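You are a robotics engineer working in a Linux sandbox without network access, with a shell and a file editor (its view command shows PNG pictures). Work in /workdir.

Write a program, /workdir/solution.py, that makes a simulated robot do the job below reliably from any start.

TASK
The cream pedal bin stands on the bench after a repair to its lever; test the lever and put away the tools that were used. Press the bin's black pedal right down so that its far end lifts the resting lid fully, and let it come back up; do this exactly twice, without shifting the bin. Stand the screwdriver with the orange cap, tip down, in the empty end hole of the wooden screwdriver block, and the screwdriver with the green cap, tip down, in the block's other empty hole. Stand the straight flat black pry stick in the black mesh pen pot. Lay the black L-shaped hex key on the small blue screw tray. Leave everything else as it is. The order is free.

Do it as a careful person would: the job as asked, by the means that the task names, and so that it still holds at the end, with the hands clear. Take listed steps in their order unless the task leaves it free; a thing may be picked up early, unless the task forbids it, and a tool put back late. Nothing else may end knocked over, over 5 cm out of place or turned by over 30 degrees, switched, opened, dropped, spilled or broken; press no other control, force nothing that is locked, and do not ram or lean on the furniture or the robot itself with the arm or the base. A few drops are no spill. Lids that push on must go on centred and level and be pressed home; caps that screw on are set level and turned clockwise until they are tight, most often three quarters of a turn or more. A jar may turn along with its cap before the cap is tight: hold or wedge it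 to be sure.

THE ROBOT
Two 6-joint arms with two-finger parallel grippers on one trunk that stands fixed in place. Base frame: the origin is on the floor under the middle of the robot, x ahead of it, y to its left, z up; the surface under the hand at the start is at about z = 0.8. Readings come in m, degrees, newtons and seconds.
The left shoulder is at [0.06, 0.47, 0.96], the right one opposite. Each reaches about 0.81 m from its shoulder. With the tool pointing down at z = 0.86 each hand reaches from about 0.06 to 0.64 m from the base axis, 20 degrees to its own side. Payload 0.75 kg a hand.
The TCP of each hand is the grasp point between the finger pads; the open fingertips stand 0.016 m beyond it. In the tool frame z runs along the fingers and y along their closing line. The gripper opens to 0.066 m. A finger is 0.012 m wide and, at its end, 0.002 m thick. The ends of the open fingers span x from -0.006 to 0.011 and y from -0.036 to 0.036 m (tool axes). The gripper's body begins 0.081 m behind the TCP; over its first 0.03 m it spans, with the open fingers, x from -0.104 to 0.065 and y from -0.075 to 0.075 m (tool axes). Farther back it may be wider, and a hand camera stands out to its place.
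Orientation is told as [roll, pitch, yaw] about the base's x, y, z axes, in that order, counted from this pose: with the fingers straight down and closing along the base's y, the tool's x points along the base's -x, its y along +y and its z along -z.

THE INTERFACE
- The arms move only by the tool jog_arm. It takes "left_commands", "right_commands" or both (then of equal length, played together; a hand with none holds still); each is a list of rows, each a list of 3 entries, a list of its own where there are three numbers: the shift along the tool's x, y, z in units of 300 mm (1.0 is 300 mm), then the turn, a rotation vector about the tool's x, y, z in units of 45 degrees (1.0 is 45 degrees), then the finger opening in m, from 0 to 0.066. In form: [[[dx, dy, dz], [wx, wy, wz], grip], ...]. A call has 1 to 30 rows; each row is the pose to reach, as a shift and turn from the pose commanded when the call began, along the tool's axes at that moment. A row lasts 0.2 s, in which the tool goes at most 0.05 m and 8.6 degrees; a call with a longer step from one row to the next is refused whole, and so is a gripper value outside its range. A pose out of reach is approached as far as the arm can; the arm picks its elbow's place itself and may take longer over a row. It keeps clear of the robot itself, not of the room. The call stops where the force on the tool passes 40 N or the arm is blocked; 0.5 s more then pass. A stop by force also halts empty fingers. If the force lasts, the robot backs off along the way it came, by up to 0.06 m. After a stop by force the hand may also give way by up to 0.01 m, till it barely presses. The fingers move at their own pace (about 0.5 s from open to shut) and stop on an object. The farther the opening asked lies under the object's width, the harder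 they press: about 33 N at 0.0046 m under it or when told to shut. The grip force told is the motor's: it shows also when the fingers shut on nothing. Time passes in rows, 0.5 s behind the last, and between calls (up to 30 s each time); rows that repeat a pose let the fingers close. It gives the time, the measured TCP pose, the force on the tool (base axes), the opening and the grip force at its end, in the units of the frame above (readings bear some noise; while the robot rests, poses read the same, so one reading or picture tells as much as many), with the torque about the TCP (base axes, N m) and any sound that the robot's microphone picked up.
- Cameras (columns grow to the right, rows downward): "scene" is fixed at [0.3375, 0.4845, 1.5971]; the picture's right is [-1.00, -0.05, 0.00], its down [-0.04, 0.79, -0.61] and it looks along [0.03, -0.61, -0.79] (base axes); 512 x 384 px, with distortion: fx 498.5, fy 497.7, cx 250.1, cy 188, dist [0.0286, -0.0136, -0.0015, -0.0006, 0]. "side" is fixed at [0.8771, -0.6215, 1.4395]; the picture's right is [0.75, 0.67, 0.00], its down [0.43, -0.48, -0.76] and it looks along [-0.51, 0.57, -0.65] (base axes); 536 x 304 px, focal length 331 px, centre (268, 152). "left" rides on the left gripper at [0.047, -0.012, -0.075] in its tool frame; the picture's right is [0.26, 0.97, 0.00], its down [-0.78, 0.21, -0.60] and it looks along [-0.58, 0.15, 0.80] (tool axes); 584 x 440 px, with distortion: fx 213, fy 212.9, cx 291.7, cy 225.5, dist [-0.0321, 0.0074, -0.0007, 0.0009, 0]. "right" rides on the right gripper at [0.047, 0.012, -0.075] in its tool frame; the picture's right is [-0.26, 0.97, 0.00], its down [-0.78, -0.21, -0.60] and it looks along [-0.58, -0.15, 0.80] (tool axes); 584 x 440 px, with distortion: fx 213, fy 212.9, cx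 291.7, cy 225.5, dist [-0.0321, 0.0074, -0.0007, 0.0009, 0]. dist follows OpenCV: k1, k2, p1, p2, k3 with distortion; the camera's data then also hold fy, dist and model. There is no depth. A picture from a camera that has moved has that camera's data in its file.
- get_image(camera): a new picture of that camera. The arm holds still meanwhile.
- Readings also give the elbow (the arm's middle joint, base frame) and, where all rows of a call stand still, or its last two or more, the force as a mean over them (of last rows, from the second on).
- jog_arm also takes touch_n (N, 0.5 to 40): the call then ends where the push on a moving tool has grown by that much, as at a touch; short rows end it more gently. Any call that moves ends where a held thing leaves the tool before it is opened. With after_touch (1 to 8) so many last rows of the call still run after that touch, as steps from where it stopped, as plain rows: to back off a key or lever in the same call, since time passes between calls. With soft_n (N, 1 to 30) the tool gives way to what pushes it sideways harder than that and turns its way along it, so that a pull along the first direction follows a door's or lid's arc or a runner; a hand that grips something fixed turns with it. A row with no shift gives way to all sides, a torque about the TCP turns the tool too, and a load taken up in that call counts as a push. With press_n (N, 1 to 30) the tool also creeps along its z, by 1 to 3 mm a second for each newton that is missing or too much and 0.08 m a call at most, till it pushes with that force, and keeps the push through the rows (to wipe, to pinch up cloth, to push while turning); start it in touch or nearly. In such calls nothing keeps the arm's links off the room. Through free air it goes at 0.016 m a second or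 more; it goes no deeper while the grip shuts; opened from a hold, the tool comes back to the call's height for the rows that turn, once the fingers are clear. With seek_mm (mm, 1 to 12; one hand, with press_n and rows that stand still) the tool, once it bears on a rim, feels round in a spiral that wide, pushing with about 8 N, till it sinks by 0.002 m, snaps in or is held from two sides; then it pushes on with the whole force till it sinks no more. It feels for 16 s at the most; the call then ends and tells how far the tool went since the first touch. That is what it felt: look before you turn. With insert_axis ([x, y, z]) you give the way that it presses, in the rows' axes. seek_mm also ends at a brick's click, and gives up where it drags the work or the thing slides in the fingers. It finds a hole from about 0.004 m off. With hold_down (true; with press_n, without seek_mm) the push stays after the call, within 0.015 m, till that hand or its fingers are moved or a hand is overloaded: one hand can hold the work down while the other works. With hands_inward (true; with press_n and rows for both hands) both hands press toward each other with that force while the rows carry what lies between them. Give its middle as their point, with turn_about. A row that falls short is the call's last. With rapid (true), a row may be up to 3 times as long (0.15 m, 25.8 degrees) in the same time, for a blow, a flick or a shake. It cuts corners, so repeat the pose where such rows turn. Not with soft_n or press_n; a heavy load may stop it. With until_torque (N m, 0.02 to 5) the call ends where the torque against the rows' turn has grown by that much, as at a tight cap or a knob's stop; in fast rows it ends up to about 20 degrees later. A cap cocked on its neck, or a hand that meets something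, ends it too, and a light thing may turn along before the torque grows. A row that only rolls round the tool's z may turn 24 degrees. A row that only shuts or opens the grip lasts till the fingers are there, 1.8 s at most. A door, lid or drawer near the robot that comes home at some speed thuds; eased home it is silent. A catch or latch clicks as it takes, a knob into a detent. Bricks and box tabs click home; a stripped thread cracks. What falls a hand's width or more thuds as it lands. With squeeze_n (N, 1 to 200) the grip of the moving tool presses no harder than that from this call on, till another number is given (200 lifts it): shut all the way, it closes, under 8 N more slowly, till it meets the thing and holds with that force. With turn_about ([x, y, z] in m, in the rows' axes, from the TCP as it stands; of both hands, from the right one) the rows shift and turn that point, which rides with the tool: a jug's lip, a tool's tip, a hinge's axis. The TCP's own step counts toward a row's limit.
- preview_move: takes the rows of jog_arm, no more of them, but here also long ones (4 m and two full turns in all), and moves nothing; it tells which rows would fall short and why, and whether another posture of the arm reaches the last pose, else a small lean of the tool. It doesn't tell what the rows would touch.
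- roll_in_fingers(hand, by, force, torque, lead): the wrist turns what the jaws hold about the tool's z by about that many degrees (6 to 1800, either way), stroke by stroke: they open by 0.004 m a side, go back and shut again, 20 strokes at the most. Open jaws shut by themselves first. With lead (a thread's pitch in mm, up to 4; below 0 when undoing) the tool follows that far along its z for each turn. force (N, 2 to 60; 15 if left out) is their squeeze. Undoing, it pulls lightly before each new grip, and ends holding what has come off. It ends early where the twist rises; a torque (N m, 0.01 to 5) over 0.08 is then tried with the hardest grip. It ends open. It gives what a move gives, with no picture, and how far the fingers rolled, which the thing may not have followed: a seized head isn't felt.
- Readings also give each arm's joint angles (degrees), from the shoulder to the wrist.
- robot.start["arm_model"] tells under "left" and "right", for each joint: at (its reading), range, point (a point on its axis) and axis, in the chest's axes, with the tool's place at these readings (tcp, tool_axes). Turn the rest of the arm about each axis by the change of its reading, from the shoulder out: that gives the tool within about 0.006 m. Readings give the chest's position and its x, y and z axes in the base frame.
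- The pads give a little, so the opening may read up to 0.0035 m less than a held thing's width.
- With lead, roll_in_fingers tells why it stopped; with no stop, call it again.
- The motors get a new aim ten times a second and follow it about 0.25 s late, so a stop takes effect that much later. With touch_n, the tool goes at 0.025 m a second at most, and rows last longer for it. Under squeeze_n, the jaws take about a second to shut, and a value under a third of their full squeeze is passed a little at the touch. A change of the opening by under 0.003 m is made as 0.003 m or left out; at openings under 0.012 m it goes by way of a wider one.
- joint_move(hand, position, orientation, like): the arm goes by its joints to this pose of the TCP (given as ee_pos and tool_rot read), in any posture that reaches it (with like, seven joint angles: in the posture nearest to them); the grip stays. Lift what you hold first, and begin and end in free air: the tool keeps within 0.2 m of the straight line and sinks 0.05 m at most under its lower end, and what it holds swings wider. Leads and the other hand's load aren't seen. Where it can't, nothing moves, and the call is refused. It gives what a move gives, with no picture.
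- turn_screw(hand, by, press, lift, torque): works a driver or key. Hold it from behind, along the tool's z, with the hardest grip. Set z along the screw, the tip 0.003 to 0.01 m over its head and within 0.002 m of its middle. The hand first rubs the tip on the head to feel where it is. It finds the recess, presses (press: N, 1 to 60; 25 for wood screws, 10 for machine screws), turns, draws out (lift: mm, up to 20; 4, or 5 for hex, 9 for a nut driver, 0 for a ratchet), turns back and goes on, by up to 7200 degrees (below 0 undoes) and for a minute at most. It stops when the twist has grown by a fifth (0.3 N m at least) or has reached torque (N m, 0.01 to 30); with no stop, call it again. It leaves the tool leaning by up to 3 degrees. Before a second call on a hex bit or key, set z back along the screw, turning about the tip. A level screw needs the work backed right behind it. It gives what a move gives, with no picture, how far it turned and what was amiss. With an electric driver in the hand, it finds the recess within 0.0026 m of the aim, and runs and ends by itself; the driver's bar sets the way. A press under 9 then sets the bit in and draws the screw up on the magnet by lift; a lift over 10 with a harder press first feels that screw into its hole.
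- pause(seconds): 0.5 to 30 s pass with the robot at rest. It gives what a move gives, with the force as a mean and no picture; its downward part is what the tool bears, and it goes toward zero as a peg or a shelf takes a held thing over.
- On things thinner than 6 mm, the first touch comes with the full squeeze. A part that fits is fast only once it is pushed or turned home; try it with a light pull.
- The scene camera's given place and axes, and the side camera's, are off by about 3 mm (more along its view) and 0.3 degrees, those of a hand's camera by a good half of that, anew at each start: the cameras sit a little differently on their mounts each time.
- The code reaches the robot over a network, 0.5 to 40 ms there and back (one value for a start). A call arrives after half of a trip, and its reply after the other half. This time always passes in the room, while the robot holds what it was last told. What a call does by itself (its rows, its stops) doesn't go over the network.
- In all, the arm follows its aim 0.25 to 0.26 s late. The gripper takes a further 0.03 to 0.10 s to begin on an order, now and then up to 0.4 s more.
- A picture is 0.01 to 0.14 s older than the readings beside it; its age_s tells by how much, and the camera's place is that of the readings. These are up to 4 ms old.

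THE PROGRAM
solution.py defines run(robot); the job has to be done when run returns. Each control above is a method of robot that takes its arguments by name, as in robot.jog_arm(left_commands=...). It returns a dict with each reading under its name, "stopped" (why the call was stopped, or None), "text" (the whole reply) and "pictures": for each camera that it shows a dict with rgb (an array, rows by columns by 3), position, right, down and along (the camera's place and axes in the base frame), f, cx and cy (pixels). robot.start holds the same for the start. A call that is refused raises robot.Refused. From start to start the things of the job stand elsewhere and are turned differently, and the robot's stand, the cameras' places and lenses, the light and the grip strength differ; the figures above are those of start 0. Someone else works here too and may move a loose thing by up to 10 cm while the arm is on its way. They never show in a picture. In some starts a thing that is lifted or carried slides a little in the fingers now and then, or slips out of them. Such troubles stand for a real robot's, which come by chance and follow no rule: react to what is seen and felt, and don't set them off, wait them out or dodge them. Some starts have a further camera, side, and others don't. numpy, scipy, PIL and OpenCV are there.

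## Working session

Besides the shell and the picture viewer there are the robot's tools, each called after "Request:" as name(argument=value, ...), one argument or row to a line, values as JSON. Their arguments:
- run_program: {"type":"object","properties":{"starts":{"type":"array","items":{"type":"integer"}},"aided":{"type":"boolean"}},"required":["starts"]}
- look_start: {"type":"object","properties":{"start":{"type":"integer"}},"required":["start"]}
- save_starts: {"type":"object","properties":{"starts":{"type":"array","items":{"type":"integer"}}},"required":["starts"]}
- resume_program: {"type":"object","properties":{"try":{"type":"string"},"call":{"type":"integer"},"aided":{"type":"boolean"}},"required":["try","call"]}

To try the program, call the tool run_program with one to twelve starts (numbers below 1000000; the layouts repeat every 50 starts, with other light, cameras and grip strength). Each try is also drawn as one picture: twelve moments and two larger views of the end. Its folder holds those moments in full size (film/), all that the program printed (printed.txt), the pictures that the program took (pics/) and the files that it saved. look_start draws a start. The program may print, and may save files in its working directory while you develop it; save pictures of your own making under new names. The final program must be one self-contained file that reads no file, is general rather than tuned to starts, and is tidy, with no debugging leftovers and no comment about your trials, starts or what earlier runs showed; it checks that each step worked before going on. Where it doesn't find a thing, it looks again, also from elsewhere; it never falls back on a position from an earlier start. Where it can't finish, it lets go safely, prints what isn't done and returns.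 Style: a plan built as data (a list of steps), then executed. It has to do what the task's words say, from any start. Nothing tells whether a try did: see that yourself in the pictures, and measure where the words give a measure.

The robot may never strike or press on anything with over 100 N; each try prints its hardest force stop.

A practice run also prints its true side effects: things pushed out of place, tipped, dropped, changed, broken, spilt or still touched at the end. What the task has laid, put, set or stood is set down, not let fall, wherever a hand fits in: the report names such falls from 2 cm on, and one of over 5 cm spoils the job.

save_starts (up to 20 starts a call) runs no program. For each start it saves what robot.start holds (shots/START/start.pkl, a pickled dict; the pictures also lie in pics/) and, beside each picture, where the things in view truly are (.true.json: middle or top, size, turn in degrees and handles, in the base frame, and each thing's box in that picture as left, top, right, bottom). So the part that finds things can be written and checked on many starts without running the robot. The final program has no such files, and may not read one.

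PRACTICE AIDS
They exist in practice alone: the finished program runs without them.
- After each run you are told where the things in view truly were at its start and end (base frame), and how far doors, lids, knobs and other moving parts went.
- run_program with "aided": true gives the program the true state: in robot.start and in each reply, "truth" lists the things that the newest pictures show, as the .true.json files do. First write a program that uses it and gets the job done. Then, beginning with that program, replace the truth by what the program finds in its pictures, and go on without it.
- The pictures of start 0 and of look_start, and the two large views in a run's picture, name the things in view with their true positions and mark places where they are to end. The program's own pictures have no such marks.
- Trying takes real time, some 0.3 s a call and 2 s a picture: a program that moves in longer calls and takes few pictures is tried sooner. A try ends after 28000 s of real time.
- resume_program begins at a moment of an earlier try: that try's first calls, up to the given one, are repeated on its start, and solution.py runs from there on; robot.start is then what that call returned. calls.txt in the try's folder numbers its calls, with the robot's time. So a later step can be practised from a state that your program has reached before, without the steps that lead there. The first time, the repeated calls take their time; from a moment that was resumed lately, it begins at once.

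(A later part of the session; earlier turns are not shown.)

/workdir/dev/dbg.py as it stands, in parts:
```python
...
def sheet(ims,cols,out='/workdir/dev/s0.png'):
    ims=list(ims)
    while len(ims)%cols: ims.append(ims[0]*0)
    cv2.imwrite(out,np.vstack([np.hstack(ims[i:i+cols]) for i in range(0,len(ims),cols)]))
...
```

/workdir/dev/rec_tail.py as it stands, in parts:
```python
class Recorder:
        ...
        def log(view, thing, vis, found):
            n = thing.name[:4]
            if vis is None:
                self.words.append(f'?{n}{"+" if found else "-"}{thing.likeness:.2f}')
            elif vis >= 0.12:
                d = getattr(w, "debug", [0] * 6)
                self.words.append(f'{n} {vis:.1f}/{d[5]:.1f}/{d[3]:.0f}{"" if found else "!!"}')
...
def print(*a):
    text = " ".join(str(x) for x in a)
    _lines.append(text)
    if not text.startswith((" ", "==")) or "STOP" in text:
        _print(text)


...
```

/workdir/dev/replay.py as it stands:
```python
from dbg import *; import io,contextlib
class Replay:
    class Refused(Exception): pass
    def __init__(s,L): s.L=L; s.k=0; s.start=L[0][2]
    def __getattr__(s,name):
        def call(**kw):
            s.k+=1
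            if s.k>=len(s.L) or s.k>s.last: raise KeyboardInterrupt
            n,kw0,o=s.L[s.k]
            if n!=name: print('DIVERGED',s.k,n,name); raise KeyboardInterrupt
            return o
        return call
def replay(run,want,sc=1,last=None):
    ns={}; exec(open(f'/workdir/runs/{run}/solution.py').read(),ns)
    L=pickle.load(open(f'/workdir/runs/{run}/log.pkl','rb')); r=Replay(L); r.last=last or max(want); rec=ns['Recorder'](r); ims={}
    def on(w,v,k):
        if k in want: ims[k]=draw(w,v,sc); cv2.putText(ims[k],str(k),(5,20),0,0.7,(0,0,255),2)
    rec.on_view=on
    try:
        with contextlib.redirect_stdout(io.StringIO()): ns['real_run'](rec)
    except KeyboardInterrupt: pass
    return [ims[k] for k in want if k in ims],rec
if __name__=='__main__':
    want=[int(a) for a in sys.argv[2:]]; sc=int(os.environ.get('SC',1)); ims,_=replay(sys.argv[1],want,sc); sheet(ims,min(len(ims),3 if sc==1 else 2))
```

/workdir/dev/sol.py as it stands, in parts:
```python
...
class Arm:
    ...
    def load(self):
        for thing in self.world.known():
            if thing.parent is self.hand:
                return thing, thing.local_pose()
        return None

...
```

Request:
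run_program(
  starts=[159,160,161,163,164,166,167,168],
)

```text
start 159: the program ran to its end; ended at 530 s after 395 calls; force stops 0; side effects: none; picture: runs/019_start159/film.png
truly, at the start (base frame, m): star driver middle [0.403, 0.02, 0.807], turned -90.0 degrees; orange driver's hole top [0.61, -0.046, 0.805], turned -90.0 degrees; five point driver middle [0.422, -0.1, 0.807], turned -90.0 degrees; green driver's hole top [0.61, -0.082, 0.805], turned -90.0 degrees; nylon pry stick middle [0.412, 0.147, 0.802], turned -179.0 degrees; pen pot middle [0.393, 0.32, 0.849], turned -174.0 degrees; hex key middle [0.445, -0.04, 0.802], turned 20.0 degrees; screw tray middle [0.34, -0.286, 0.804], turned 110.0 degrees; pedal middle [0.569, 0.129, 0.839], turned to -0.0 degrees (shut 0.0, open 6.0); battery link middle [0.306, -0.262, 0.804], turned 118.0 degrees; cross driver middle [0.611, -0.118, 0.872], turned -90.0 degrees; flat driver middle [0.611, -0.154, 0.872], turned -90.0 degrees; driver block middle [0.61, -0.1, 0.821], turned -90.0 degrees
truly, at the end (base frame, m): star driver middle [0.611, -0.049, 0.872], turned 110.0 degrees; orange driver's hole top [0.613, -0.048, 0.805], turned -90.0 degrees; five point driver middle [0.615, -0.083, 0.872], turned 88.0 degrees; nylon pry stick middle [0.399, 0.326, 0.863], turned 27.0 degrees; pen pot middle [0.393, 0.32, 0.849], turned -174.0 degrees; hex key middle [0.347, -0.279, 0.805], turned 89.0 degrees; screw tray middle [0.337, -0.286, 0.804], turned 110.0 degrees; pedal middle [0.57, 0.128, 0.839], turned to -0.0 degrees (shut 0.0, open 6.0); battery link middle [0.303, -0.263, 0.804], turned 119.0 degrees; fault note middle [0.5, 0.45, 0.8], turned -90.0 degrees
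truly, parts that move: pedal turns from 0 (shut) to 6 (open) degrees: -0 at the start, -0 to 6.5 on the way, -0 at the end; pedal bin lid turns from 0 (shut) to 94 (open) degrees: -0 at the start, -0 to 8.7 on the way, -0 at the end; laptop lid turns from 0 (shut) to 125 (open) degrees: -0 at the start, -0 to -0 on the way, -0 at the end; glue drying box power key slides from 0 (shut) to 2 (open) mm: -0 at the start, -0 to -0 on the way, -0 at the end
   STOP stopped in row 3 (right hand): it sank and bears again, or is held from two sides; the commanded pose is now the measured one
   STOP stopped in row 3 (right hand): it sank and bears again, or is held from two sides; the commanded pose is now the measured one
Trouble while trying to stand the pry stick in the pen pot: the pry stick did not stay in its place.
Trouble while trying to stand the pry stick in the pen pot: no hand can get at the pry stick.
Trouble while trying to stand the pry stick in the pen pot: no hand can get at the pry stick.
Trouble while trying to stand the pry stick in the pen pot: no hand can get at the pry stick.
Trouble while trying to stand the pry stick in the pen pot: no hand can get at the pry stick.
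Trouble while trying to stand the pry stick in the pen pot: no hand can get at the pry stick.
Not done: stand the pry stick in the pen pot.

start 160: the program ran to its end; ended at 449 s after 353 calls; force stops 0; side effects: none; picture: runs/019_start160/film.png
truly, at the start (base frame, m): star driver middle [0.353, 0.07, 0.807], turned -90.0 degrees; orange driver's hole top [0.56, 0.004, 0.805], turned -90.0 degrees; five point driver middle [0.372, -0.05, 0.807], turned -90.0 degrees; green driver's hole top [0.56, -0.032, 0.805], turned -90.0 degrees; nylon pry stick middle [0.32, 0.157, 0.802], turned -17.0 degrees; pen pot middle [0.357, 0.284, 0.849], turned 154.0 degrees; hex key middle [0.288, -0.155, 0.802], turned 80.0 degrees; screw tray middle [0.418, -0.289, 0.804], turned 2.0 degrees; pedal middle [0.519, 0.179, 0.839], turned to -0.0 degrees (shut 0.0, open 6.0); flat driver middle [0.561, -0.104, 0.872], turned -90.0 degrees; cross driver middle [0.561, -0.068, 0.872], turned -90.0 degrees; pedal bin lid middle [0.659, 0.23, 1.163], turned to -0.0 degrees (shut 0.0, open 94.0); battery link middle [0.451, -0.264, 0.804], turned 10.0 degrees; driver block middle [0.56, -0.05, 0.821], turned -90.0 degrees; pedal bin middle [0.66, 0.23, 0.972], turned -70.0 degrees
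truly, at the end (base frame, m): star driver middle [0.559, 0.004, 0.872], turned 64.0 degrees; orange driver's hole top [0.561, 0.004, 0.805], turned -90.0 degrees; five point driver middle [0.559, -0.034, 0.872], turned 99.0 degrees; green driver's hole top [0.561, -0.032, 0.805], turned -90.0 degrees; nylon pry stick middle [0.365, 0.283, 0.863], turned -170.0 degrees; pen pot middle [0.357, 0.284, 0.849], turned 154.0 degrees; hex key middle [0.424, -0.299, 0.805], turned -19.0 degrees; screw tray middle [0.417, -0.292, 0.804], turned 1.0 degrees; pedal middle [0.519, 0.178, 0.839], turned to -0.0 degrees (shut 0.0, open 6.0); fault note middle [0.45, 0.5, 0.8], turned -90.0 degrees; battery link middle [0.451, -0.265, 0.804], turned 10.0 degrees
truly, parts that move: pedal turns from 0 (shut) to 6 (open) degrees: -0 at the start, -0 to 6.5 on the way, -0 at the end; pedal bin lid turns from 0 (shut) to 94 (open) degrees: -0 at the start, -0 to 23.9 on the way, -0 at the end; laptop lid turns from 0 (shut) to 125 (open) degrees: -0 at the start, -0 to -0 on the way, -0 at the end; glue drying box power key slides from 0 (shut) to 2 (open) mm: -0 at the start, -0 to -0 on the way, -0 at the end
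   STOP stopped in row 3 (left hand): it sank and bears again, or is held from two sides; the commanded pose is now the measured one

start 161: the program ran to its end; ended at 473 s after 396 calls; force stops 0; side effects: none; picture: runs/019_start161/film.png
truly, at the start (base frame, m): star driver middle [0.353, 0.02, 0.807], turned -90.0 degrees; orange driver's hole top [0.56, -0.046, 0.805], turned -90.0 degrees; five point driver middle [0.372, -0.1, 0.807], turned -90.0 degrees; green driver's hole top [0.56, -0.082, 0.805], turned -90.0 degrees; nylon pry stick middle [0.318, 0.172, 0.802], turned -44.0 degrees; pen pot middle [0.283, 0.337, 0.849], turned 108.0 degrees; hex key middle [0.288, -0.27, 0.802], turned -161.0 degrees; screw tray middle [0.423, -0.327, 0.804], turned -1.0 degrees; pedal middle [0.519, 0.129, 0.839], turned to -0.0 degrees (shut 0.0, open 6.0); flat driver middle [0.561, -0.154, 0.872], turned -90.0 degrees; cross driver middle [0.561, -0.118, 0.872], turned -90.0 degrees; battery link middle [0.457, -0.304, 0.804], turned 7.0 degrees; driver block middle [0.56, -0.1, 0.821], turned -90.0 degrees; pedal bin lid middle [0.659, 0.18, 1.163], turned to -0.0 degrees (shut 0.0, open 94.0); pedal bin middle [0.66, 0.18, 0.972], turned -70.0 degrees
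truly, at the end (base frame, m): star driver middle [0.561, -0.044, 0.872], turned 84.0 degrees; orange driver's hole top [0.56, -0.046, 0.805], turned -90.0 degrees; five point driver middle [0.56, -0.084, 0.872], turned 75.0 degrees; green driver's hole top [0.56, -0.082, 0.805], turned -90.0 degrees; nylon pry stick middle [0.286, 0.339, 0.863], turned 75.0 degrees; pen pot middle [0.286, 0.346, 0.849], turned 108.0 degrees; hex key middle [0.418, -0.366, 0.805], turned 159.0 degrees; screw tray middle [0.42, -0.33, 0.804], turned -1.0 degrees; pedal middle [0.52, 0.128, 0.839], turned to -0.0 degrees (shut 0.0, open 6.0); fault note middle [0.45, 0.45, 0.8], turned -90.0 degrees; index card middle [0.59, 0.465, 0.801], turned 0.0 degrees
truly, parts that move: pedal turns from 0 (shut) to 6 (open) degrees: -0 at the start, -0 to 6.5 on the way, -0 at the end; pedal bin lid turns from 0 (shut) to 94 (open) degrees: -0 at the start, -0 to 13.1 on the way, -0 at the end; laptop lid turns from 0 (shut) to 125 (open) degrees: -0 at the start, -0 to -0 on the way, -0 at the end

start 163: the program ran to its end; ended at 504 s after 387 calls; force stops 0; side effects: none; picture: runs/019_start163/film.png
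truly, at the start (base frame, m): star driver middle [0.352, -0.03, 0.807], turned -90.0 degrees; orange driver's hole top [0.56, -0.096, 0.805], turned -90.0 degrees; five point driver middle [0.372, -0.15, 0.807], turned -90.0 degrees; green driver's hole top [0.56, -0.132, 0.805], turned -90.0 degrees; nylon pry stick middle [0.308, 0.028, 0.802], turned 30.0 degrees; pen pot middle [0.305, 0.226, 0.849], turned 100.0 degrees; hex key middle [0.366, -0.204, 0.802], turned -12.0 degrees; screw tray middle [0.451, -0.462, 0.804], turned -103.0 degrees; pedal middle [0.519, 0.079, 0.839], turned to -0.0 degrees (shut 0.0, open 6.0); flat driver middle [0.561, -0.204, 0.872], turned -90.0 degrees; cross driver middle [0.561, -0.168, 0.872], turned -90.0 degrees; battery link middle [0.466, -0.501, 0.804], turned -95.0 degrees; driver block middle [0.56, -0.15, 0.821], turned -90.0 degrees; laptop middle [0.663, -0.45, 0.813], turned -90.0 degrees; pedal bin lid middle [0.659, 0.13, 1.163], turned to -0.0 degrees (shut 0.0, open 94.0); laptop lid middle [0.661, -0.45, 0.802], turned to -0.0 degrees (shut 0.0, open 125.0)
truly, at the end (base frame, m): star driver middle [0.556, -0.1, 0.872], turned 53.0 degrees; orange driver's hole top [0.556, -0.097, 0.805], turned -88.0 degrees; five point driver middle [0.553, -0.137, 0.872], turned 80.0 degrees; green driver's hole top [0.557, -0.133, 0.805], turned -88.0 degrees; nylon pry stick middle [0.298, 0.203, 0.871], turned -111.0 degrees; pen pot middle [0.305, 0.226, 0.849], turned 100.0 degrees; hex key middle [0.438, -0.458, 0.805], turned -123.0 degrees; screw tray middle [0.448, -0.459, 0.804], turned -103.0 degrees; pedal middle [0.52, 0.078, 0.839], turned to -0.0 degrees (shut 0.0, open 6.0); battery link middle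 [0.463, -0.497, 0.804], turned -95.0 degrees
truly, parts that move: pedal turns from 0 (shut) to 6 (open) degrees: -0 at the start, -0 to 6.5 on the way, -0 at the end; pedal bin lid turns from 0 (shut) to 94 (open) degrees: -0 at the start, -0 to 8.3 on the way, -0 at the end; laptop lid turns from 0 (shut) to 125 (open) degrees: -0 at the start, -0 to -0 on the way, -0 at the end
   STOP stopped in row 3 (right hand): the held thing left the tool; the commanded pose is now the measured one
Trouble while trying to lay the hex key on the screw tray: the right arm stopped in row 3 (right hand): the held thing left the tool; the commanded pose is now the measured one.
   STOP stopped in row 3 (right hand): it sank and bears again, or is held from two sides; the commanded pose is now the measured one

start 164: the program ran to its end; ended at 482 s after 382 calls; force stops 0; side effects: none; picture: runs/019_start164/film.png
truly, at the start (base frame, m): star driver middle [0.353, 0.02, 0.807], turned -90.0 degrees; orange driver's hole top [0.56, -0.046, 0.805], turned -90.0 degrees; five point driver middle [0.372, -0.1, 0.807], turned -90.0 degrees; green driver's hole top [0.56, -0.082, 0.805], turned -90.0 degrees; nylon pry stick middle [0.299, 0.085, 0.802], turned -6.0 degrees; pen pot middle [0.272, 0.258, 0.849], turned -96.0 degrees; hex key middle [0.328, -0.289, 0.802], turned 11.0 degrees; screw tray middle [0.39, -0.414, 0.804], turned 75.0 degrees; pedal middle [0.519, 0.129, 0.839], turned to -0.0 degrees (shut 0.0, open 6.0); flat driver middle [0.561, -0.154, 0.872], turned -90.0 degrees; cross driver middle [0.561, -0.118, 0.872], turned -90.0 degrees; battery link middle [0.376, -0.375, 0.804], turned 83.0 degrees; driver block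 middle [0.56, -0.1, 0.821], turned -90.0 degrees; pedal bin lid middle [0.659, 0.18, 1.163], turned to -0.0 degrees (shut 0.0, open 94.0); pedal bin middle [0.66, 0.18, 0.972], turned -70.0 degrees
truly, at the end (base frame, m): star driver middle [0.56, -0.05, 0.872], turned 91.0 degrees; orange driver's hole top [0.563, -0.05, 0.805], turned -90.0 degrees; five point driver middle [0.561, -0.088, 0.872], turned 82.0 degrees; nylon pry stick middle [0.268, 0.252, 0.862], turned -125.0 degrees; pen pot middle [0.272, 0.258, 0.849], turned -96.0 degrees; hex key middle [0.4, -0.411, 0.805], turned 54.0 degrees; screw tray middle [0.387, -0.412, 0.804], turned 75.0 degrees; pedal middle [0.519, 0.128, 0.839], turned to -0.0 degrees (shut 0.0, open 6.0); battery link middle [0.373, -0.373, 0.804], turned 82.0 degrees; fault note middle [0.45, 0.45, 0.8], turned -90.0 degrees; index card middle [0.59, 0.465, 0.801], turned 0.0 degrees
truly, parts that move: pedal turns from 0 (shut) to 6 (open) degrees: -0 at the start, -0 to 6.5 on the way, -0 at the end; pedal bin lid turns from 0 (shut) to 94 (open) degrees: -0 at the start, -0 to 4 on the way, -0 at the end; laptop lid turns from 0 (shut) to 125 (open) degrees: -0 at the start, -0 to -0 on the way, -0 at the end
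   STOP stopped in row 3 (right hand): it sank and bears again, or is held from two sides; the commanded pose is now the measured one

start 166: the program ran to its end; ended at 499 s after 351 calls; force stops 0; side effects: hex key was dropped, not set down; hex key was let fall 6 cm into its place; picture: runs/019_start166/film.png
truly, at the start (base frame, m): star driver middle [0.303, -0.03, 0.807], turned -90.0 degrees; orange driver's hole top [0.51, -0.096, 0.805], turned -90.0 degrees; five point driver middle [0.323, -0.15, 0.807], turned -90.0 degrees; green driver's hole top [0.51, -0.132, 0.805], turned -90.0 degrees; nylon pry stick middle [0.215, 0.079, 0.802], turned 78.0 degrees; pen pot middle [0.316, 0.25, 0.849], turned -136.0 degrees; hex key middle [0.294, -0.34, 0.802], turned -176.0 degrees; screw tray middle [0.382, -0.463, 0.804], turned 21.0 degrees; pedal middle [0.469, 0.079, 0.839], turned to -0.0 degrees (shut 0.0, open 6.0); flat driver middle [0.511, -0.204, 0.872], turned -90.0 degrees; cross driver middle [0.511, -0.168, 0.872], turned -90.0 degrees; driver block middle [0.51, -0.15, 0.821], turned -90.0 degrees; battery link middle [0.405, -0.429, 0.804], turned 29.0 degrees; pedal bin lid middle [0.609, 0.13, 1.163], turned to -0.0 degrees (shut 0.0, open 94.0); pedal bin middle [0.61, 0.13, 0.972], turned -70.0 degrees; laptop middle [0.613, -0.45, 0.813], turned -90.0 degrees
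truly, at the end (base frame, m): star driver middle [0.501, -0.102, 0.872], turned 101.0 degrees; orange driver's hole top [0.503, -0.099, 0.805], turned -88.0 degrees; five point driver middle [0.506, -0.137, 0.872], turned 61.0 degrees; green driver's hole top [0.505, -0.135, 0.805], turned -88.0 degrees; nylon pry stick middle [0.386, 0.262, 0.863], turned 47.0 degrees; pen pot middle [0.38, 0.257, 0.849], turned -137.0 degrees; hex key middle [0.374, -0.489, 0.809], turned 154.0 degrees; screw tray middle [0.382, -0.463, 0.804], turned 21.0 degrees; pedal middle [0.469, 0.078, 0.839], turned to -0.0 degrees (shut 0.0, open 6.0); battery link middle [0.405, -0.429, 0.804], turned 29.0 degrees; fault note middle [0.4, 0.4, 0.8], turned -90.0 degrees; flat driver middle [0.509, -0.206, 0.872], turned -88.0 degrees; index card middle [0.54, 0.415, 0.801], turned 0.0 degrees; laptop middle [0.613, -0.45, 0.813], turned -90.0 degrees; cross driver middle [0.505, -0.172, 0.872], turned -88.0 degrees
truly, parts that move: pedal turns from 0 (shut) to 6 (open) degrees: -0 at the start, -0 to 6.5 on the way, -0 at the end; pedal bin lid turns from 0 (shut) to 94 (open) degrees: -0 at the start, -0 to 2.7 on the way, -0 at the end; laptop lid turns from 0 (shut) to 125 (open) degrees: -0 at the start, -0 to -0 on the way, -0 at the end
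   STOP stopped in row 9 (right hand): the held thing left the tool; the commanded pose is now the measured one
Trouble while trying to lay the hex key on the screw tray: the right arm stopped in row 9 (right hand): the held thing left the tool; the commanded pose is now the measured one.
   STOP stopped in row 3 (right hand): it sank and bears again, or is held from two sides; the commanded pose is now the measured one
   STOP stopped in row 3 (right hand): it sank and bears again, or is held from two sides; the commanded pose is now the measured one
Trouble while trying to lay the hex key on the screw tray: no hand can get at the hex key.
Trouble while trying to lay the hex key on the screw tray: no hand can get at the hex key.
Trouble while trying to lay the hex key on the screw tray: no hand can get at the hex key.
Trouble while trying to lay the hex key on the screw tray: no hand can get at the hex key.
Trouble while trying to lay the hex key on the screw tray: no hand can get at the hex key.
Not done: lay the hex key on the screw tray.

start 167: the program ran to its end; ended at 524 s after 398 calls; force stops 0; side effects: none; picture: runs/019_start167/film.png
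truly, at the start (base frame, m): star driver middle [0.353, 0.02, 0.807], turned -90.0 degrees; orange driver's hole top [0.56, -0.046, 0.805], turned -90.0 degrees; five point driver middle [0.372, -0.1, 0.807], turned -90.0 degrees; green driver's hole top [0.56, -0.082, 0.805], turned -90.0 degrees; nylon pry stick middle [0.349, 0.083, 0.802], turned -8.0 degrees; pen pot middle [0.321, 0.203, 0.849], turned 119.0 degrees; hex key middle [0.405, -0.18, 0.802], turned -5.0 degrees; screw tray middle [0.366, -0.365, 0.804], turned 161.0 degrees; pedal middle [0.519, 0.129, 0.839], turned to -0.0 degrees (shut 0.0, open 6.0); cross driver middle [0.561, -0.118, 0.872], turned -90.0 degrees; flat driver middle [0.561, -0.154, 0.872], turned -90.0 degrees; battery link middle [0.326, -0.376, 0.804], turned 169.0 degrees; driver block middle [0.56, -0.1, 0.821], turned -90.0 degrees; pedal bin lid middle [0.659, 0.18, 1.163], turned to -0.0 degrees (shut 0.0, open 94.0)
truly, at the end (base frame, m): star driver middle [0.558, -0.048, 0.872], turned 108.0 degrees; orange driver's hole top [0.557, -0.046, 0.805], turned -89.0 degrees; five point driver middle [0.559, -0.084, 0.872], turned 89.0 degrees; nylon pry stick middle [0.325, 0.196, 0.863], turned -74.0 degrees; pen pot middle [0.321, 0.203, 0.849], turned 119.0 degrees; hex key middle [0.366, -0.353, 0.805], turned 141.0 degrees; screw tray middle [0.365, -0.367, 0.804], turned 161.0 degrees; pedal middle [0.519, 0.128, 0.839], turned to -0.0 degrees (shut 0.0, open 6.0); battery link middle [0.326, -0.377, 0.804], turned 169.0 degrees
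truly, parts that move: pedal turns from 0 (shut) to 6 (open) degrees: -0 at the start, -0 to 6.5 on the way, -0 at the end; pedal bin lid turns from 0 (shut) to 94 (open) degrees: -0 at the start, -0 to 15.8 on the way, -0 at the end; laptop lid turns from 0 (shut) to 125 (open) degrees: -0 at the start, -0 to -0 on the way, -0 at the end
   STOP stopped in row 3 (right hand): it sank and bears again, or is held from two sides; the commanded pose is now the measured one
   STOP stopped in row 1 (right hand): the held thing left the tool; the commanded pose is now the measured one
Trouble while trying to stand the orange screwdriver in the end hole: the right arm stopped in row 1 (right hand): the held thing left the tool; the commanded pose is now the measured one.

start 168: the program ran to its end; ended at 488 s after 383 calls; force stops 0; side effects: none; picture: runs/019_start168/film.png
truly, at the start (base frame, m): star driver middle [0.353, 0.12, 0.807], turned -90.0 degrees; orange driver's hole top [0.56, 0.054, 0.805], turned -90.0 degrees; five point driver middle [0.373, 0.0, 0.807], turned -90.0 degrees; green driver's hole top [0.56, 0.018, 0.805], turned -90.0 degrees; nylon pry stick middle [0.384, 0.217, 0.802], turned -104.0 degrees; pen pot middle [0.394, 0.392, 0.849], turned -86.0 degrees; hex key middle [0.403, -0.121, 0.802], turned -100.0 degrees; screw tray middle [0.328, -0.288, 0.804], turned 4.0 degrees; pedal middle [0.519, 0.229, 0.839], turned to -0.0 degrees (shut 0.0, open 6.0); pedal bin lid middle [0.659, 0.28, 1.163], turned to -0.0 degrees (shut 0.0, open 94.0); cross driver middle [0.561, -0.018, 0.872], turned -90.0 degrees; flat driver middle [0.561, -0.054, 0.872], turned -90.0 degrees; battery link middle [0.36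, -0.262, 0.804], turned 12.0 degrees; pedal bin middle [0.66, 0.28, 0.972], turned -70.0 degrees; driver block middle [0.56, 0.0, 0.821], turned -90.0 degrees; fault note middle [0.45, 0.55, 0.8], turned -90.0 degrees
truly, at the end (base frame, m): star driver middle [0.548, 0.052, 0.872], turned 72.0 degrees; orange driver's hole top [0.552, 0.05, 0.805], turned -86.0 degrees; five point driver middle [0.552, 0.014, 0.872], turned 89.0 degrees; green driver's hole top [0.554, 0.014, 0.805], turned -86.0 degrees; nylon pry stick middle [0.4, 0.369, 0.871], turned -86.0 degrees; pen pot middle [0.394, 0.392, 0.849], turned -86.0 degrees; hex key middle [0.329, -0.3, 0.805], turned -17.0 degrees; screw tray middle [0.325, -0.293, 0.804], turned 2.0 degrees; pedal middle [0.519, 0.228, 0.839], turned to -0.0 degrees (shut 0.0, open 6.0); fault note middle [0.45, 0.55, 0.8], turned -90.0 degrees; battery link middle [0.358, -0.266, 0.804], turned 11.0 degrees; pedal bin lid middle [0.659, 0.28, 1.163], turned to -0.0 degrees (shut 0.0, open 94.0)
truly, parts that move: pedal turns from 0 (shut) to 6 (open) degrees: -0 at the start, -0 to 6.5 on the way, -0 at the end; pedal bin lid turns from 0 (shut) to 94 (open) degrees: -0 at the start, -0 to 5.5 on the way, -0 at the end; laptop lid turns from 0 (shut) to 125 (open) degrees: -0 at the start, -0 to -0 on the way, -0 at the end
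   STOP stopped in row 3 (left hand): it sank and bears again, or is held from two sides; the commanded pose is now the measured one
   STOP stopped in row 3 (left hand): it sank and bears again, or is held from two sides; the commanded pose is now the measured one
```

```bash
cd /workdir/dev; awk '/== lay the hex/{c++} c>=1' ../runs/019_start166/debug.txt | grep -v -E "      (low|settle)" | cut -c1-170 | head -24; echo ...; awk '/== lay the hex/{c++} c>=2' ../runs/019_start166/debug.txt | grep -v -E "      (low|settle)" | cut -c1-170 | head -12; echo; echo 159; awk '/== stand the pry/{c++} c>=1' ../runs/019_start159/debug.txt | grep -v -E "      (low|settle)" | cut -c1-170 | head -30
```

```text
== lay the hex key on the screw tray
   grasp cost 0.01 right [-0. -0. -1.] [ 1. -0. -0.] [0.008 0.    0.014]
   [95] right scre 0.6/1.0/1 bloc 0.2/1.0/0 yell 0.2/1.0/1 gree 0.4/1.0/1 hex  0.9/1.0/0
   [97] right scre 0.3/1.0/0 bloc 0.2/1.0/0 hex  0.9/1.0/1
   grip 0.0047 height -0.3
   [118] right scre 0.3/1.0/0 bloc 0.1/0.8/0 hex  0.5/1.0/0
   STOP stopped in row 9 (right hand): the held thing left the tool; the commanded pose is now the measured one
Trouble while trying to lay the hex key on the screw tray: the right arm stopped in row 9 (right hand): the held thing left the tool; the commanded pose is now the measur
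== stand the green screwdriver in the inner hole
   grasp cost 0.65 right [ 0.31  0.   -0.95] [-0.95  0.   -0.31] [ 0.031 -0.     0.011]
   [125] right scre 0.2/0.9/0 bloc 1.0/1.0/0 blue 1.0/1.0/0 yell 1.0/1.0/1 oran 0.2/1.0/0 gree 0.9/1.0/0 ?hex -0.00
   [127] right bloc 1.0/1.0/1 blue 0.9/1.0/0 yell 0.8/1.0/0 oran 0.1/1.0/1 gree 0.8/1.0/1 ?hex -0.00
   grip 0.0127 height 0.4
   [143] right scre 0.2/0.9/0 bloc 0.2/1.0/0 blue 0.8/1.0/0 yell 0.8/1.0/0 oran 0.1/1.0/0 gree 0.6/1.0/0 ?hex -0.00
   spot cost 0.24
   [146] right scre 0.4/1.0/1 bloc 0.2/1.0/0 yell 0.4/1.0/0 gree 0.6/1.0/0 ?hex +0.74
   [148] right bloc 0.2/1.0/1 yell 0.4/1.0/0 gree 0.6/1.0/0 ?hex -0.74
   doubt 1.3 True True
   [151] left bloc 0.8/1.0/0 yell 0.1/1.0/0 oran 0.9/1.0/0 gree 0.4/1.0/0 pry  0.7/0.9/0 ?hex -0.74
   doubt 1.2 True True
   [160] right bloc 0.2/1.0/0 blue 0.2/1.0/0 yell 0.5/1.0/0 gree 0.6/1.0/0 ?hex -0.74
   miss [ -0.5  -0.1 -48.8]
   STOP stopped in row 3 (right hand): it sank and bears again, or is held from two sides; the commanded pose is now the measured one
   [178] right blue 0.6/1.0/3 yell 0.7/0.7/6 gree 0.6/1.0/1 ?hex -0.74
...
== lay the hex key on the screw tray
   [346] right scre 0.7/1.0/1 bloc 0.8/1.0/2 blue 0.9/1.0/0 yell 0.9/1.0/4!! yell 0.9/1.0/4 oran 0.8/1.0/0 gree 0.9/1.0/0 bin 0.2/0.9/0 hex  1.0/0.5/1!! hex  1.0/0.5/1!! 
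   [348] right scre 1.0/1.0/0 bloc 0.5/1.0/0 oran 0.2/1.0/0 hex  0.4/0.9/4 ?hex +0.00
   [350] right scre 0.5/0.8/0 bloc 0.8/1.0/0 blue 0.9/1.0/0 yell 0.9/1.0/0 oran 0.9/1.0/0 gree 0.9/1.0/0 bin 0.5/1.0/1 hex  0.9/0.7/1!! hex  0.9/0.7/1!! ?hex +0.74
Trouble while trying to lay the hex key on the screw tray: no hand can get at the hex key.
== lay the hex key on the screw tray
Trouble while trying to lay the hex key on the screw tray: no hand can get at the hex key.
== lay the hex key on the screw tray
Trouble while trying to lay the hex key on the screw tray: no hand can get at the hex key.
== lay the hex key on the screw tray
Trouble while trying to lay the hex key on the screw tray: no hand can get at the hex key.
== lay the hex key on the screw tray

159
== stand the pry stick in the pen pot
   grasp cost 0.47 left [ 0.21 -0.   -0.98] [-0.98 -0.   -0.21] [-0.046  0.     0.015]
   [294] left pen  0.2/1.0/1 bin 0.4/0.9/1 pry  1.0/1.0/0
   [296] left pen  0.2/1.0/0 bin 0.4/1.0/0 pry  1.0/1.0/0
   grip 0.0048 height -1.0
   [313] left bloc 0.2/0.9/1 gree 0.1/0.8/1 pen  0.2/1.0/0 pry  0.2/1.0/0
   spot cost 0.37
   [317] left bloc 0.5/1.0/0 blue 0.8/1.0/5 yell 0.7/1.0/2 oran 0.9/1.0/0 gree 0.9/1.0/0 pen  0.5/1.0/1 bin 0.4/0.9/0 pry  0.2/1.0/1
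   [319] left bloc 0.2/0.9/1 blue 0.2/1.0/0 oran 0.4/1.0/0 gree 0.3/1.0/0 pry  0.2/0.9/0
   doubt 9.5 True True
   [322] right pen  0.7/1.0/0 pry  0.7/1.0/0
   doubt 1.8 True True
   [329] left bloc 0.2/0.9/1 oran 0.4/1.0/0 gree 0.2/1.0/0 pry  0.2/1.0/0
   miss [   0.1    0.4 -121.8]
   [366] left bin 0.4/0.9/1 pry  0.2/0.9/0
   rest [-3.6 -0.8  3.2] first -2.7
   [370] left pen  0.5/1.0/0 bin 0.4/1.0/0 pry  0.6/0.6/0!! pry  0.6/0.6/0!!
   after False [0.0163 0.0081 0.0698] [-0.21 -0.12 -0.97]
Trouble while trying to stand the pry stick in the pen pot: the pry stick did not stay in its place.
== stand the pry stick in the pen pot
   grasp cost 1.14 left [ 0.  0. -1.] [-1.  0. -0.] [-0.043 -0.     0.014]
   [373] left pen  0.3/1.0/2 pry  1.0/0.0/0!! pry  1.0/0.0/0!! ?pry -0.00
   [377] left pen  0.6/1.0/0 bin 0.2/0.7/0 pry  1.0/0.0/0!! pry  1.0/0.0/0!! ?pry -0.00
   [379] left pen  0.6/1.0/0 bin 0.2/0.9/0 pry  0.7/0.4/1!! pry  0.7/0.4/1!! ?pry -0.00
   [381] left bloc 0.6/0.9/0 blue 0.2/1.0/1 yell 0.3/1.0/1 gree 0.1/1.0/0 pen  0.7/1.0/0 bin 0.7/0.9/0 pry  0.6/0.0/0!! pry  0.6/0.0/0!! ?pry -0.00
   [383] left scre 0.3/0.9/1 bloc 0.1/1.0/0 pen  0.4/1.0/0 bin 0.5/0.9/0 hex  0.6/1.0/0 ?pry -0.00
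   [386] right scre 0.6/1.0/0 bloc 0.8/1.0/0 blue 0.9/1.0/9 yell 0.9/1.0/1 oran 0.7/1.0/0 gree 0.9/1.0/0 bin 0.4/1.0/0 pry  0.6/0.0/0!! pry  0.6/0.0/0!! hex  0.9/1.0/1 ?p
   [388] right scre 0.7/1.0/0 bloc 0.8/1.0/0 blue 0.9/1.0/5 yell 0.9/1.0/0 oran 0.9/1.0/0 gree 0.9/1.0/0 pen  0.2/1.0/0 bin 0.2/0.9/0 hex  0.9/1.0/0 ?pry -0.00
   [390] right scre 1.0/1.0/0 bloc 0.7/1.0/0 blue 0.9/1.0/6 yell 0.9/1.0/0 oran 0.9/1.0/0 gree 0.9/1.0/0 hex  0.9/1.0/1 ?pry -0.00
   [392] right scre 0.2/1.0/0 bloc 0.8/0.9/0 blue 0.6/1.0/6 yell 0.4/1.0/0 oran 0.9/1.0/1 gree 0.8/1.0/1 bin 0.3/1.0/0 ?pry -0.00
```

View /workdir/runs/019_start166/film.png

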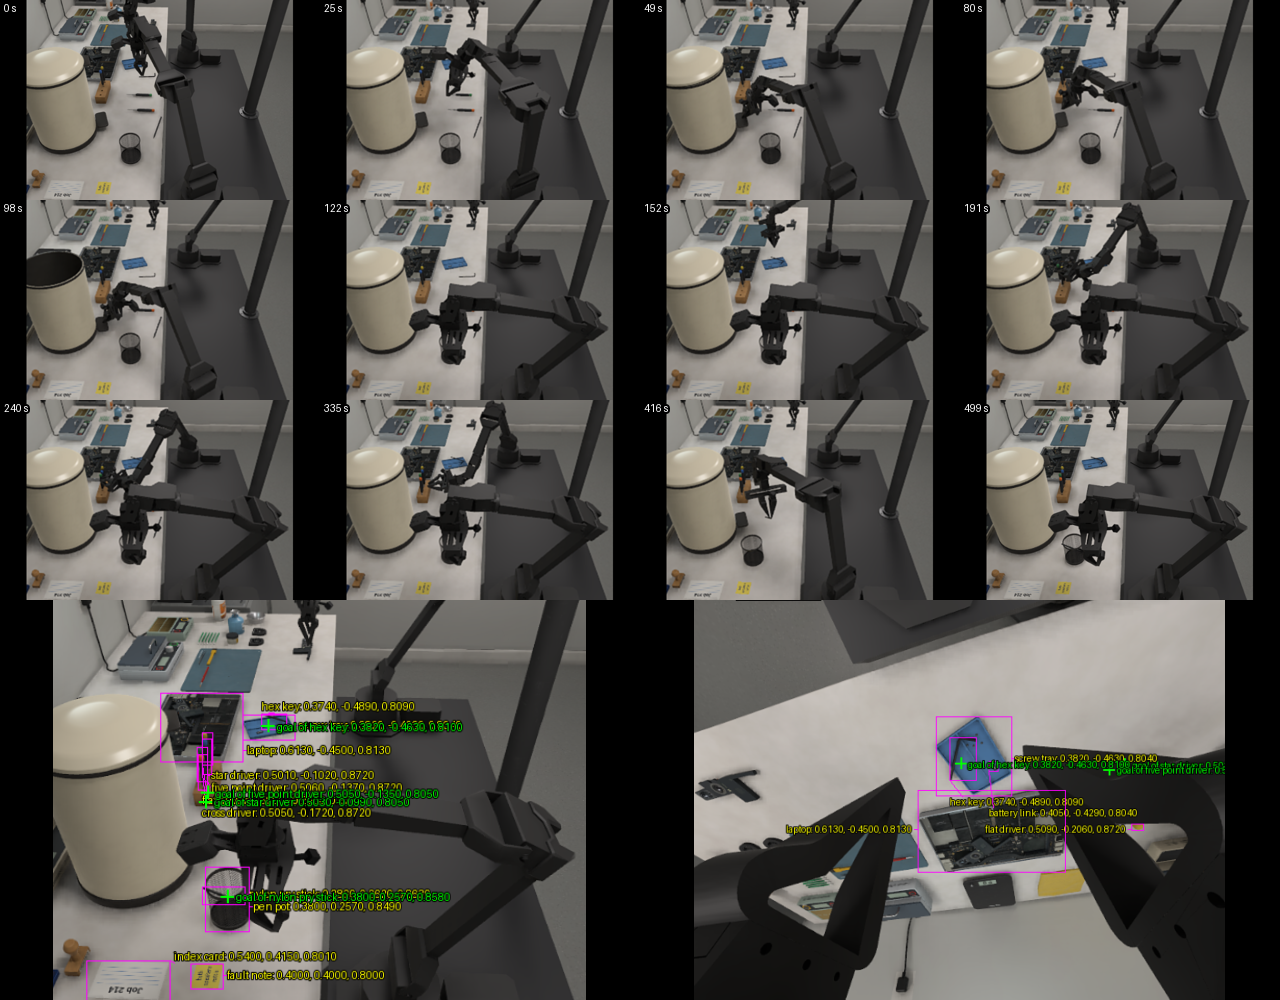

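```bash
cd /workdir/dev; python - <<'EOF'
import pickle,numpy as np,glob
np.set_printoptions(suppress=True,linewidth=200,precision=4)
for f in sorted(glob.glob('../runs/*/log.pkl')):
    try: L=pickle.load(open(f,'rb'))
    except Exception as e: continue
    for k,(n,kw,o) in enumerate(L):
        if o.get('stopped') and 'left the tool' in o['stopped']:
            s='left' if 'left_commands' in kw else 'right'
            print(f.split('/')[2],k,s,len(kw[s+'_commands']),o['stopped'][:20],'t',o['clock'],o[s+'_ee_pos'],o[s+'_gripper_width'],[l for l in o['text'].split('\n') if 'sound' in l or 'heard' in l])
            for j in range(k-1,k-6,-1):
                p=L[j][2]
                if s+'_ee_pos' in p: print('     ',j,p['clock'],p[s+'_ee_pos'],p[s+'_gripper_width'])
EOF
cat dbg.py | head -60; cat > two.py <<'EOF'
from replay import *
ims=[]
for a in sys.argv[1:]:
    run,ks=a.split(':'); ims+=replay(run,[int(k) for k in ks.split(',')],1)[0]
sheet(ims,min(len(ims),3))
EOF
python two.py 019_start166:146,348,350 019_start159:366,370,373
```

```text
import sys,pickle,time,os; sys.path.insert(0,'/workdir/dev')
import sol; from sol import *; from truth import truth,start,IDS
np.set_printoptions(precision=1,suppress=True,linewidth=220)
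NAMES={'screw tray':'screw tray','block':'driver block','orange driver':'star driver','green driver':'five point driver','pen pot':'pen pot','bin':'pedal','hex key':'hex key','pry stick':'nylon pry stick','blue driver':'cross driver','yellow driver':'flat driver'}
def centre(t):
    n=t.name; off={'screw tray':[0,0,.0045],'block':[0,0,.021],'pen pot':[0,0,.049],'bin':[0,0,.039],'hex key':[0,0.0153,0],'pry stick':[0,0,0]}.get(n,[0.0605,0,0])
    return carry(t.pose(),off)
def errs(w,T):
    return {t.name:(centre(t)-T[NAMES[t.name]]['centre'])*1000 for t in w.known() if NAMES[t.name] in T}
def picture(view):
    s=view.tints['pale']+1.1; d=view.tints['orange']/2.5; r=(s+d)/2; return np.clip(np.stack([r+view.tints['blue']/3,(s-d)/2,r],-1)*220,0,255).astype(np.uint8)
def draw(w,view,sc=1):
    im=picture(view); im[view.free<.5]=im[view.free<.5]*[.8,.6,.6]+[40,0,0]
    im=cv2.resize(im,None,fx=sc,fy=sc,interpolation=cv2.INTER_CUBIC)
    for t in w.known():
        o=w.outline(view,t)
        if not len(o.points): continue
        u=view.project(carry(t.pose(),o.points))[0]; off,f,m=o.edges(view,u,2)
        for a,b,c in zip(u,off,f): cv2.circle(im,tuple(int(round(x)) for x in (a+.5)*sc-.5),1,(0,255,0) if c and abs(b)<1.2 else (0,0,255),-1)
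    c=np.zeros((440*sc,584*sc,3),np.uint8); im=im[:440*sc,:584*sc]; c[:im.shape[0],:im.shape[1]]=im; return c
def sheet(ims,cols,out='/workdir/dev/s0.png'):
    ims=list(ims)
    while len(ims)%cols: ims.append(ims[0]*0)
    cv2.imwrite(out,np.vstack([np.hstack(ims[i:i+cols]) for i in range(0,len(ims),cols)]))
def true_pose(name,T):
    t=T[NAMES[name]]; c=np.array(t['centre'],float); yaw=t.get('yaw',0)*DEG
    if name=='screw tray': return shift(c[:2],0.8)@turn(Z*yaw)
    if name=='block': return shift(c[:2],0.8)@turn(Z*yaw)
    if name=='pen pot': return shift(c[:2],0.8)
    if name=='bin': return shift(c[:2],0.8)@turn(Z*20*DEG)
    if name=='pry stick': return shift(c[:2],0.802)@turn(Z*yaw)
    if name=='hex key':
        h=np.array(t['handles'][0])-c; s=-np.sign(h@heading(yaw+np.pi/2)); return shift(c[:2],0.8025)@turn(Z*yaw)@turn(X*np.pi*(s<0))@shift(0,-0.0153,0)
    if name in STANDING: return shift(c)@ALONG_X@shift(-0.0605,0,0)
    return shift(c[:2],0.8068)@turn(Z*(yaw+np.pi/2))@shift(-0.0605,0,0)Traceback (most recent call last):
  File "<stdin>", line 6, in <module>
ValueError: not enough values to unpack (expected 3, got 2)
```

View /workdir/dev/s0.png

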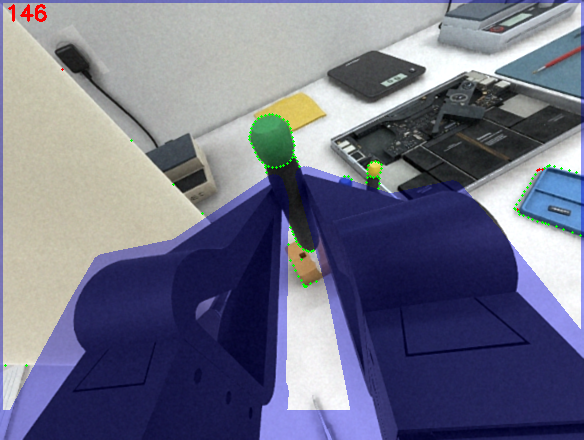

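```bash
cd /workdir/dev; export OMP_NUM_THREADS=1 OPENBLAS_NUM_THREADS=1; cat > slips.py <<'EOF'
import pickle,numpy as np,glob
np.set_printoptions(suppress=True,linewidth=200,precision=4)
for f in sorted(glob.glob('../runs/*/log.pkl')):
    if f<'../runs/006': continue
    L=pickle.load(open(f,'rb'))
    if len(L[0])!=3: continue
    for k,(n,kw,o) in enumerate(L):
        if o.get('stopped') and 'left the tool' in o['stopped']:
            s='left' if 'left_commands' in kw else 'right'
            print(f.split('/')[2],k,s,len(kw[s+'_commands']),o['stopped'][:20],'t',o['clock'],o[s+'_ee_pos'],o[s+'_gripper_width'],[l for l in o['text'].split('\n') if 'sound' in l or 'heard' in l])
            for j in range(k-1,k-4,-1):
                p=L[j][2]
                if s+'_ee_pos' in p: print('     ',j,p['clock'],p[s+'_ee_pos'],p[s+'_gripper_width'])
EOF
python slips.py; python - <<'EOF'
from replay import *
import io,contextlib
run='019_start159'
ns={}; exec(open(f'/workdir/runs/{run}/solution.py').read(),ns)
L=pickle.load(open(f'/workdir/runs/{run}/log.pkl','rb')); r=Replay(L); r.last=380; rec=ns['Recorder'](r)
try: ns['real_run'](rec)
except KeyboardInterrupt: pass
a=ns['_lines']; b=open(f'/workdir/runs/{run}/debug.txt').read().split('\n')
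for i,(x,y) in enumerate(zip(a,b)):
    if x.split()!=y.split() and 'low' not in x and 'settle' not in x and 'cost' not in x and 'miss' not in x and 'after' not in x and 'rest' not in x: print(i,x,'\n',y); break
print(len(a),len(b))
EOF
```

```text
010_start32 174 right 6 stopped in row 6 (ri t 197.5 [0.3351, -0.1064, 0.8375] 0.0 []
      173 195.2 [0.3377, -0.1039, 0.8177] 0.0126
      172 193.5 [0.3382, -0.1038, 0.8175] 0.0277
      171 192.7 [0.3383, -0.1037, 0.8174] 0.0277
010_start32 197 right 20 stopped in row 5 (ri t 226.1 [0.3422, 0.0046, 0.8672] 0.0 []
      195 223.4 [0.3073, 0.0143, 0.84] 0.0123
      194 221.7 [0.3083, 0.0171, 0.8179] 0.0123
011_start108 130 right 5 stopped in row 5 (ri t 158.6 [0.352, -0.2723, 0.8373] 0.0 []
      129 156.5 [0.3567, -0.2713, 0.8161] 0.0046
      128 154.8 [0.3569, -0.2698, 0.8163] 0.0183
      127 154.1 [0.357, -0.2697, 0.8162] 0.0183
019_start163 116 right 11 stopped in row 3 (ri t 145.6 [0.3873, -0.2611, 0.8701] 0.0 []
      114 143.5 [0.3757, -0.2238, 0.8373] 0.0046
      113 141.7 [0.3782, -0.222, 0.8157] 0.0046
019_start166 119 right 10 stopped in row 9 (ri t 150.2 [0.3826, -0.4802, 0.9195] 0.0 []
      117 146.8 [0.2791, -0.3265, 0.8426] 0.0047
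      116 145.3 [0.2826, -0.3278, 0.8177] 0.0047
019_start167 236 right 20 stopped in row 1 (ri t 304.8 [0.317, 0.0158, 0.8425] 0.0 []
      234 303.3 [0.3164, 0.015, 0.8373] 0.0139
      233 301.6 [0.3192, 0.0178, 0.8166] 0.0127
   STOP stopped in row 3 (right hand): it sank and bears again, or is held from two sides; the commanded pose is now the measured one
   STOP stopped in row 3 (right hand): it sank and bears again, or is held from two sides; the commanded pose is now the measured one
Trouble while trying to stand the pry stick in the pen pot: the pry stick did not stay in its place.
291 310
```

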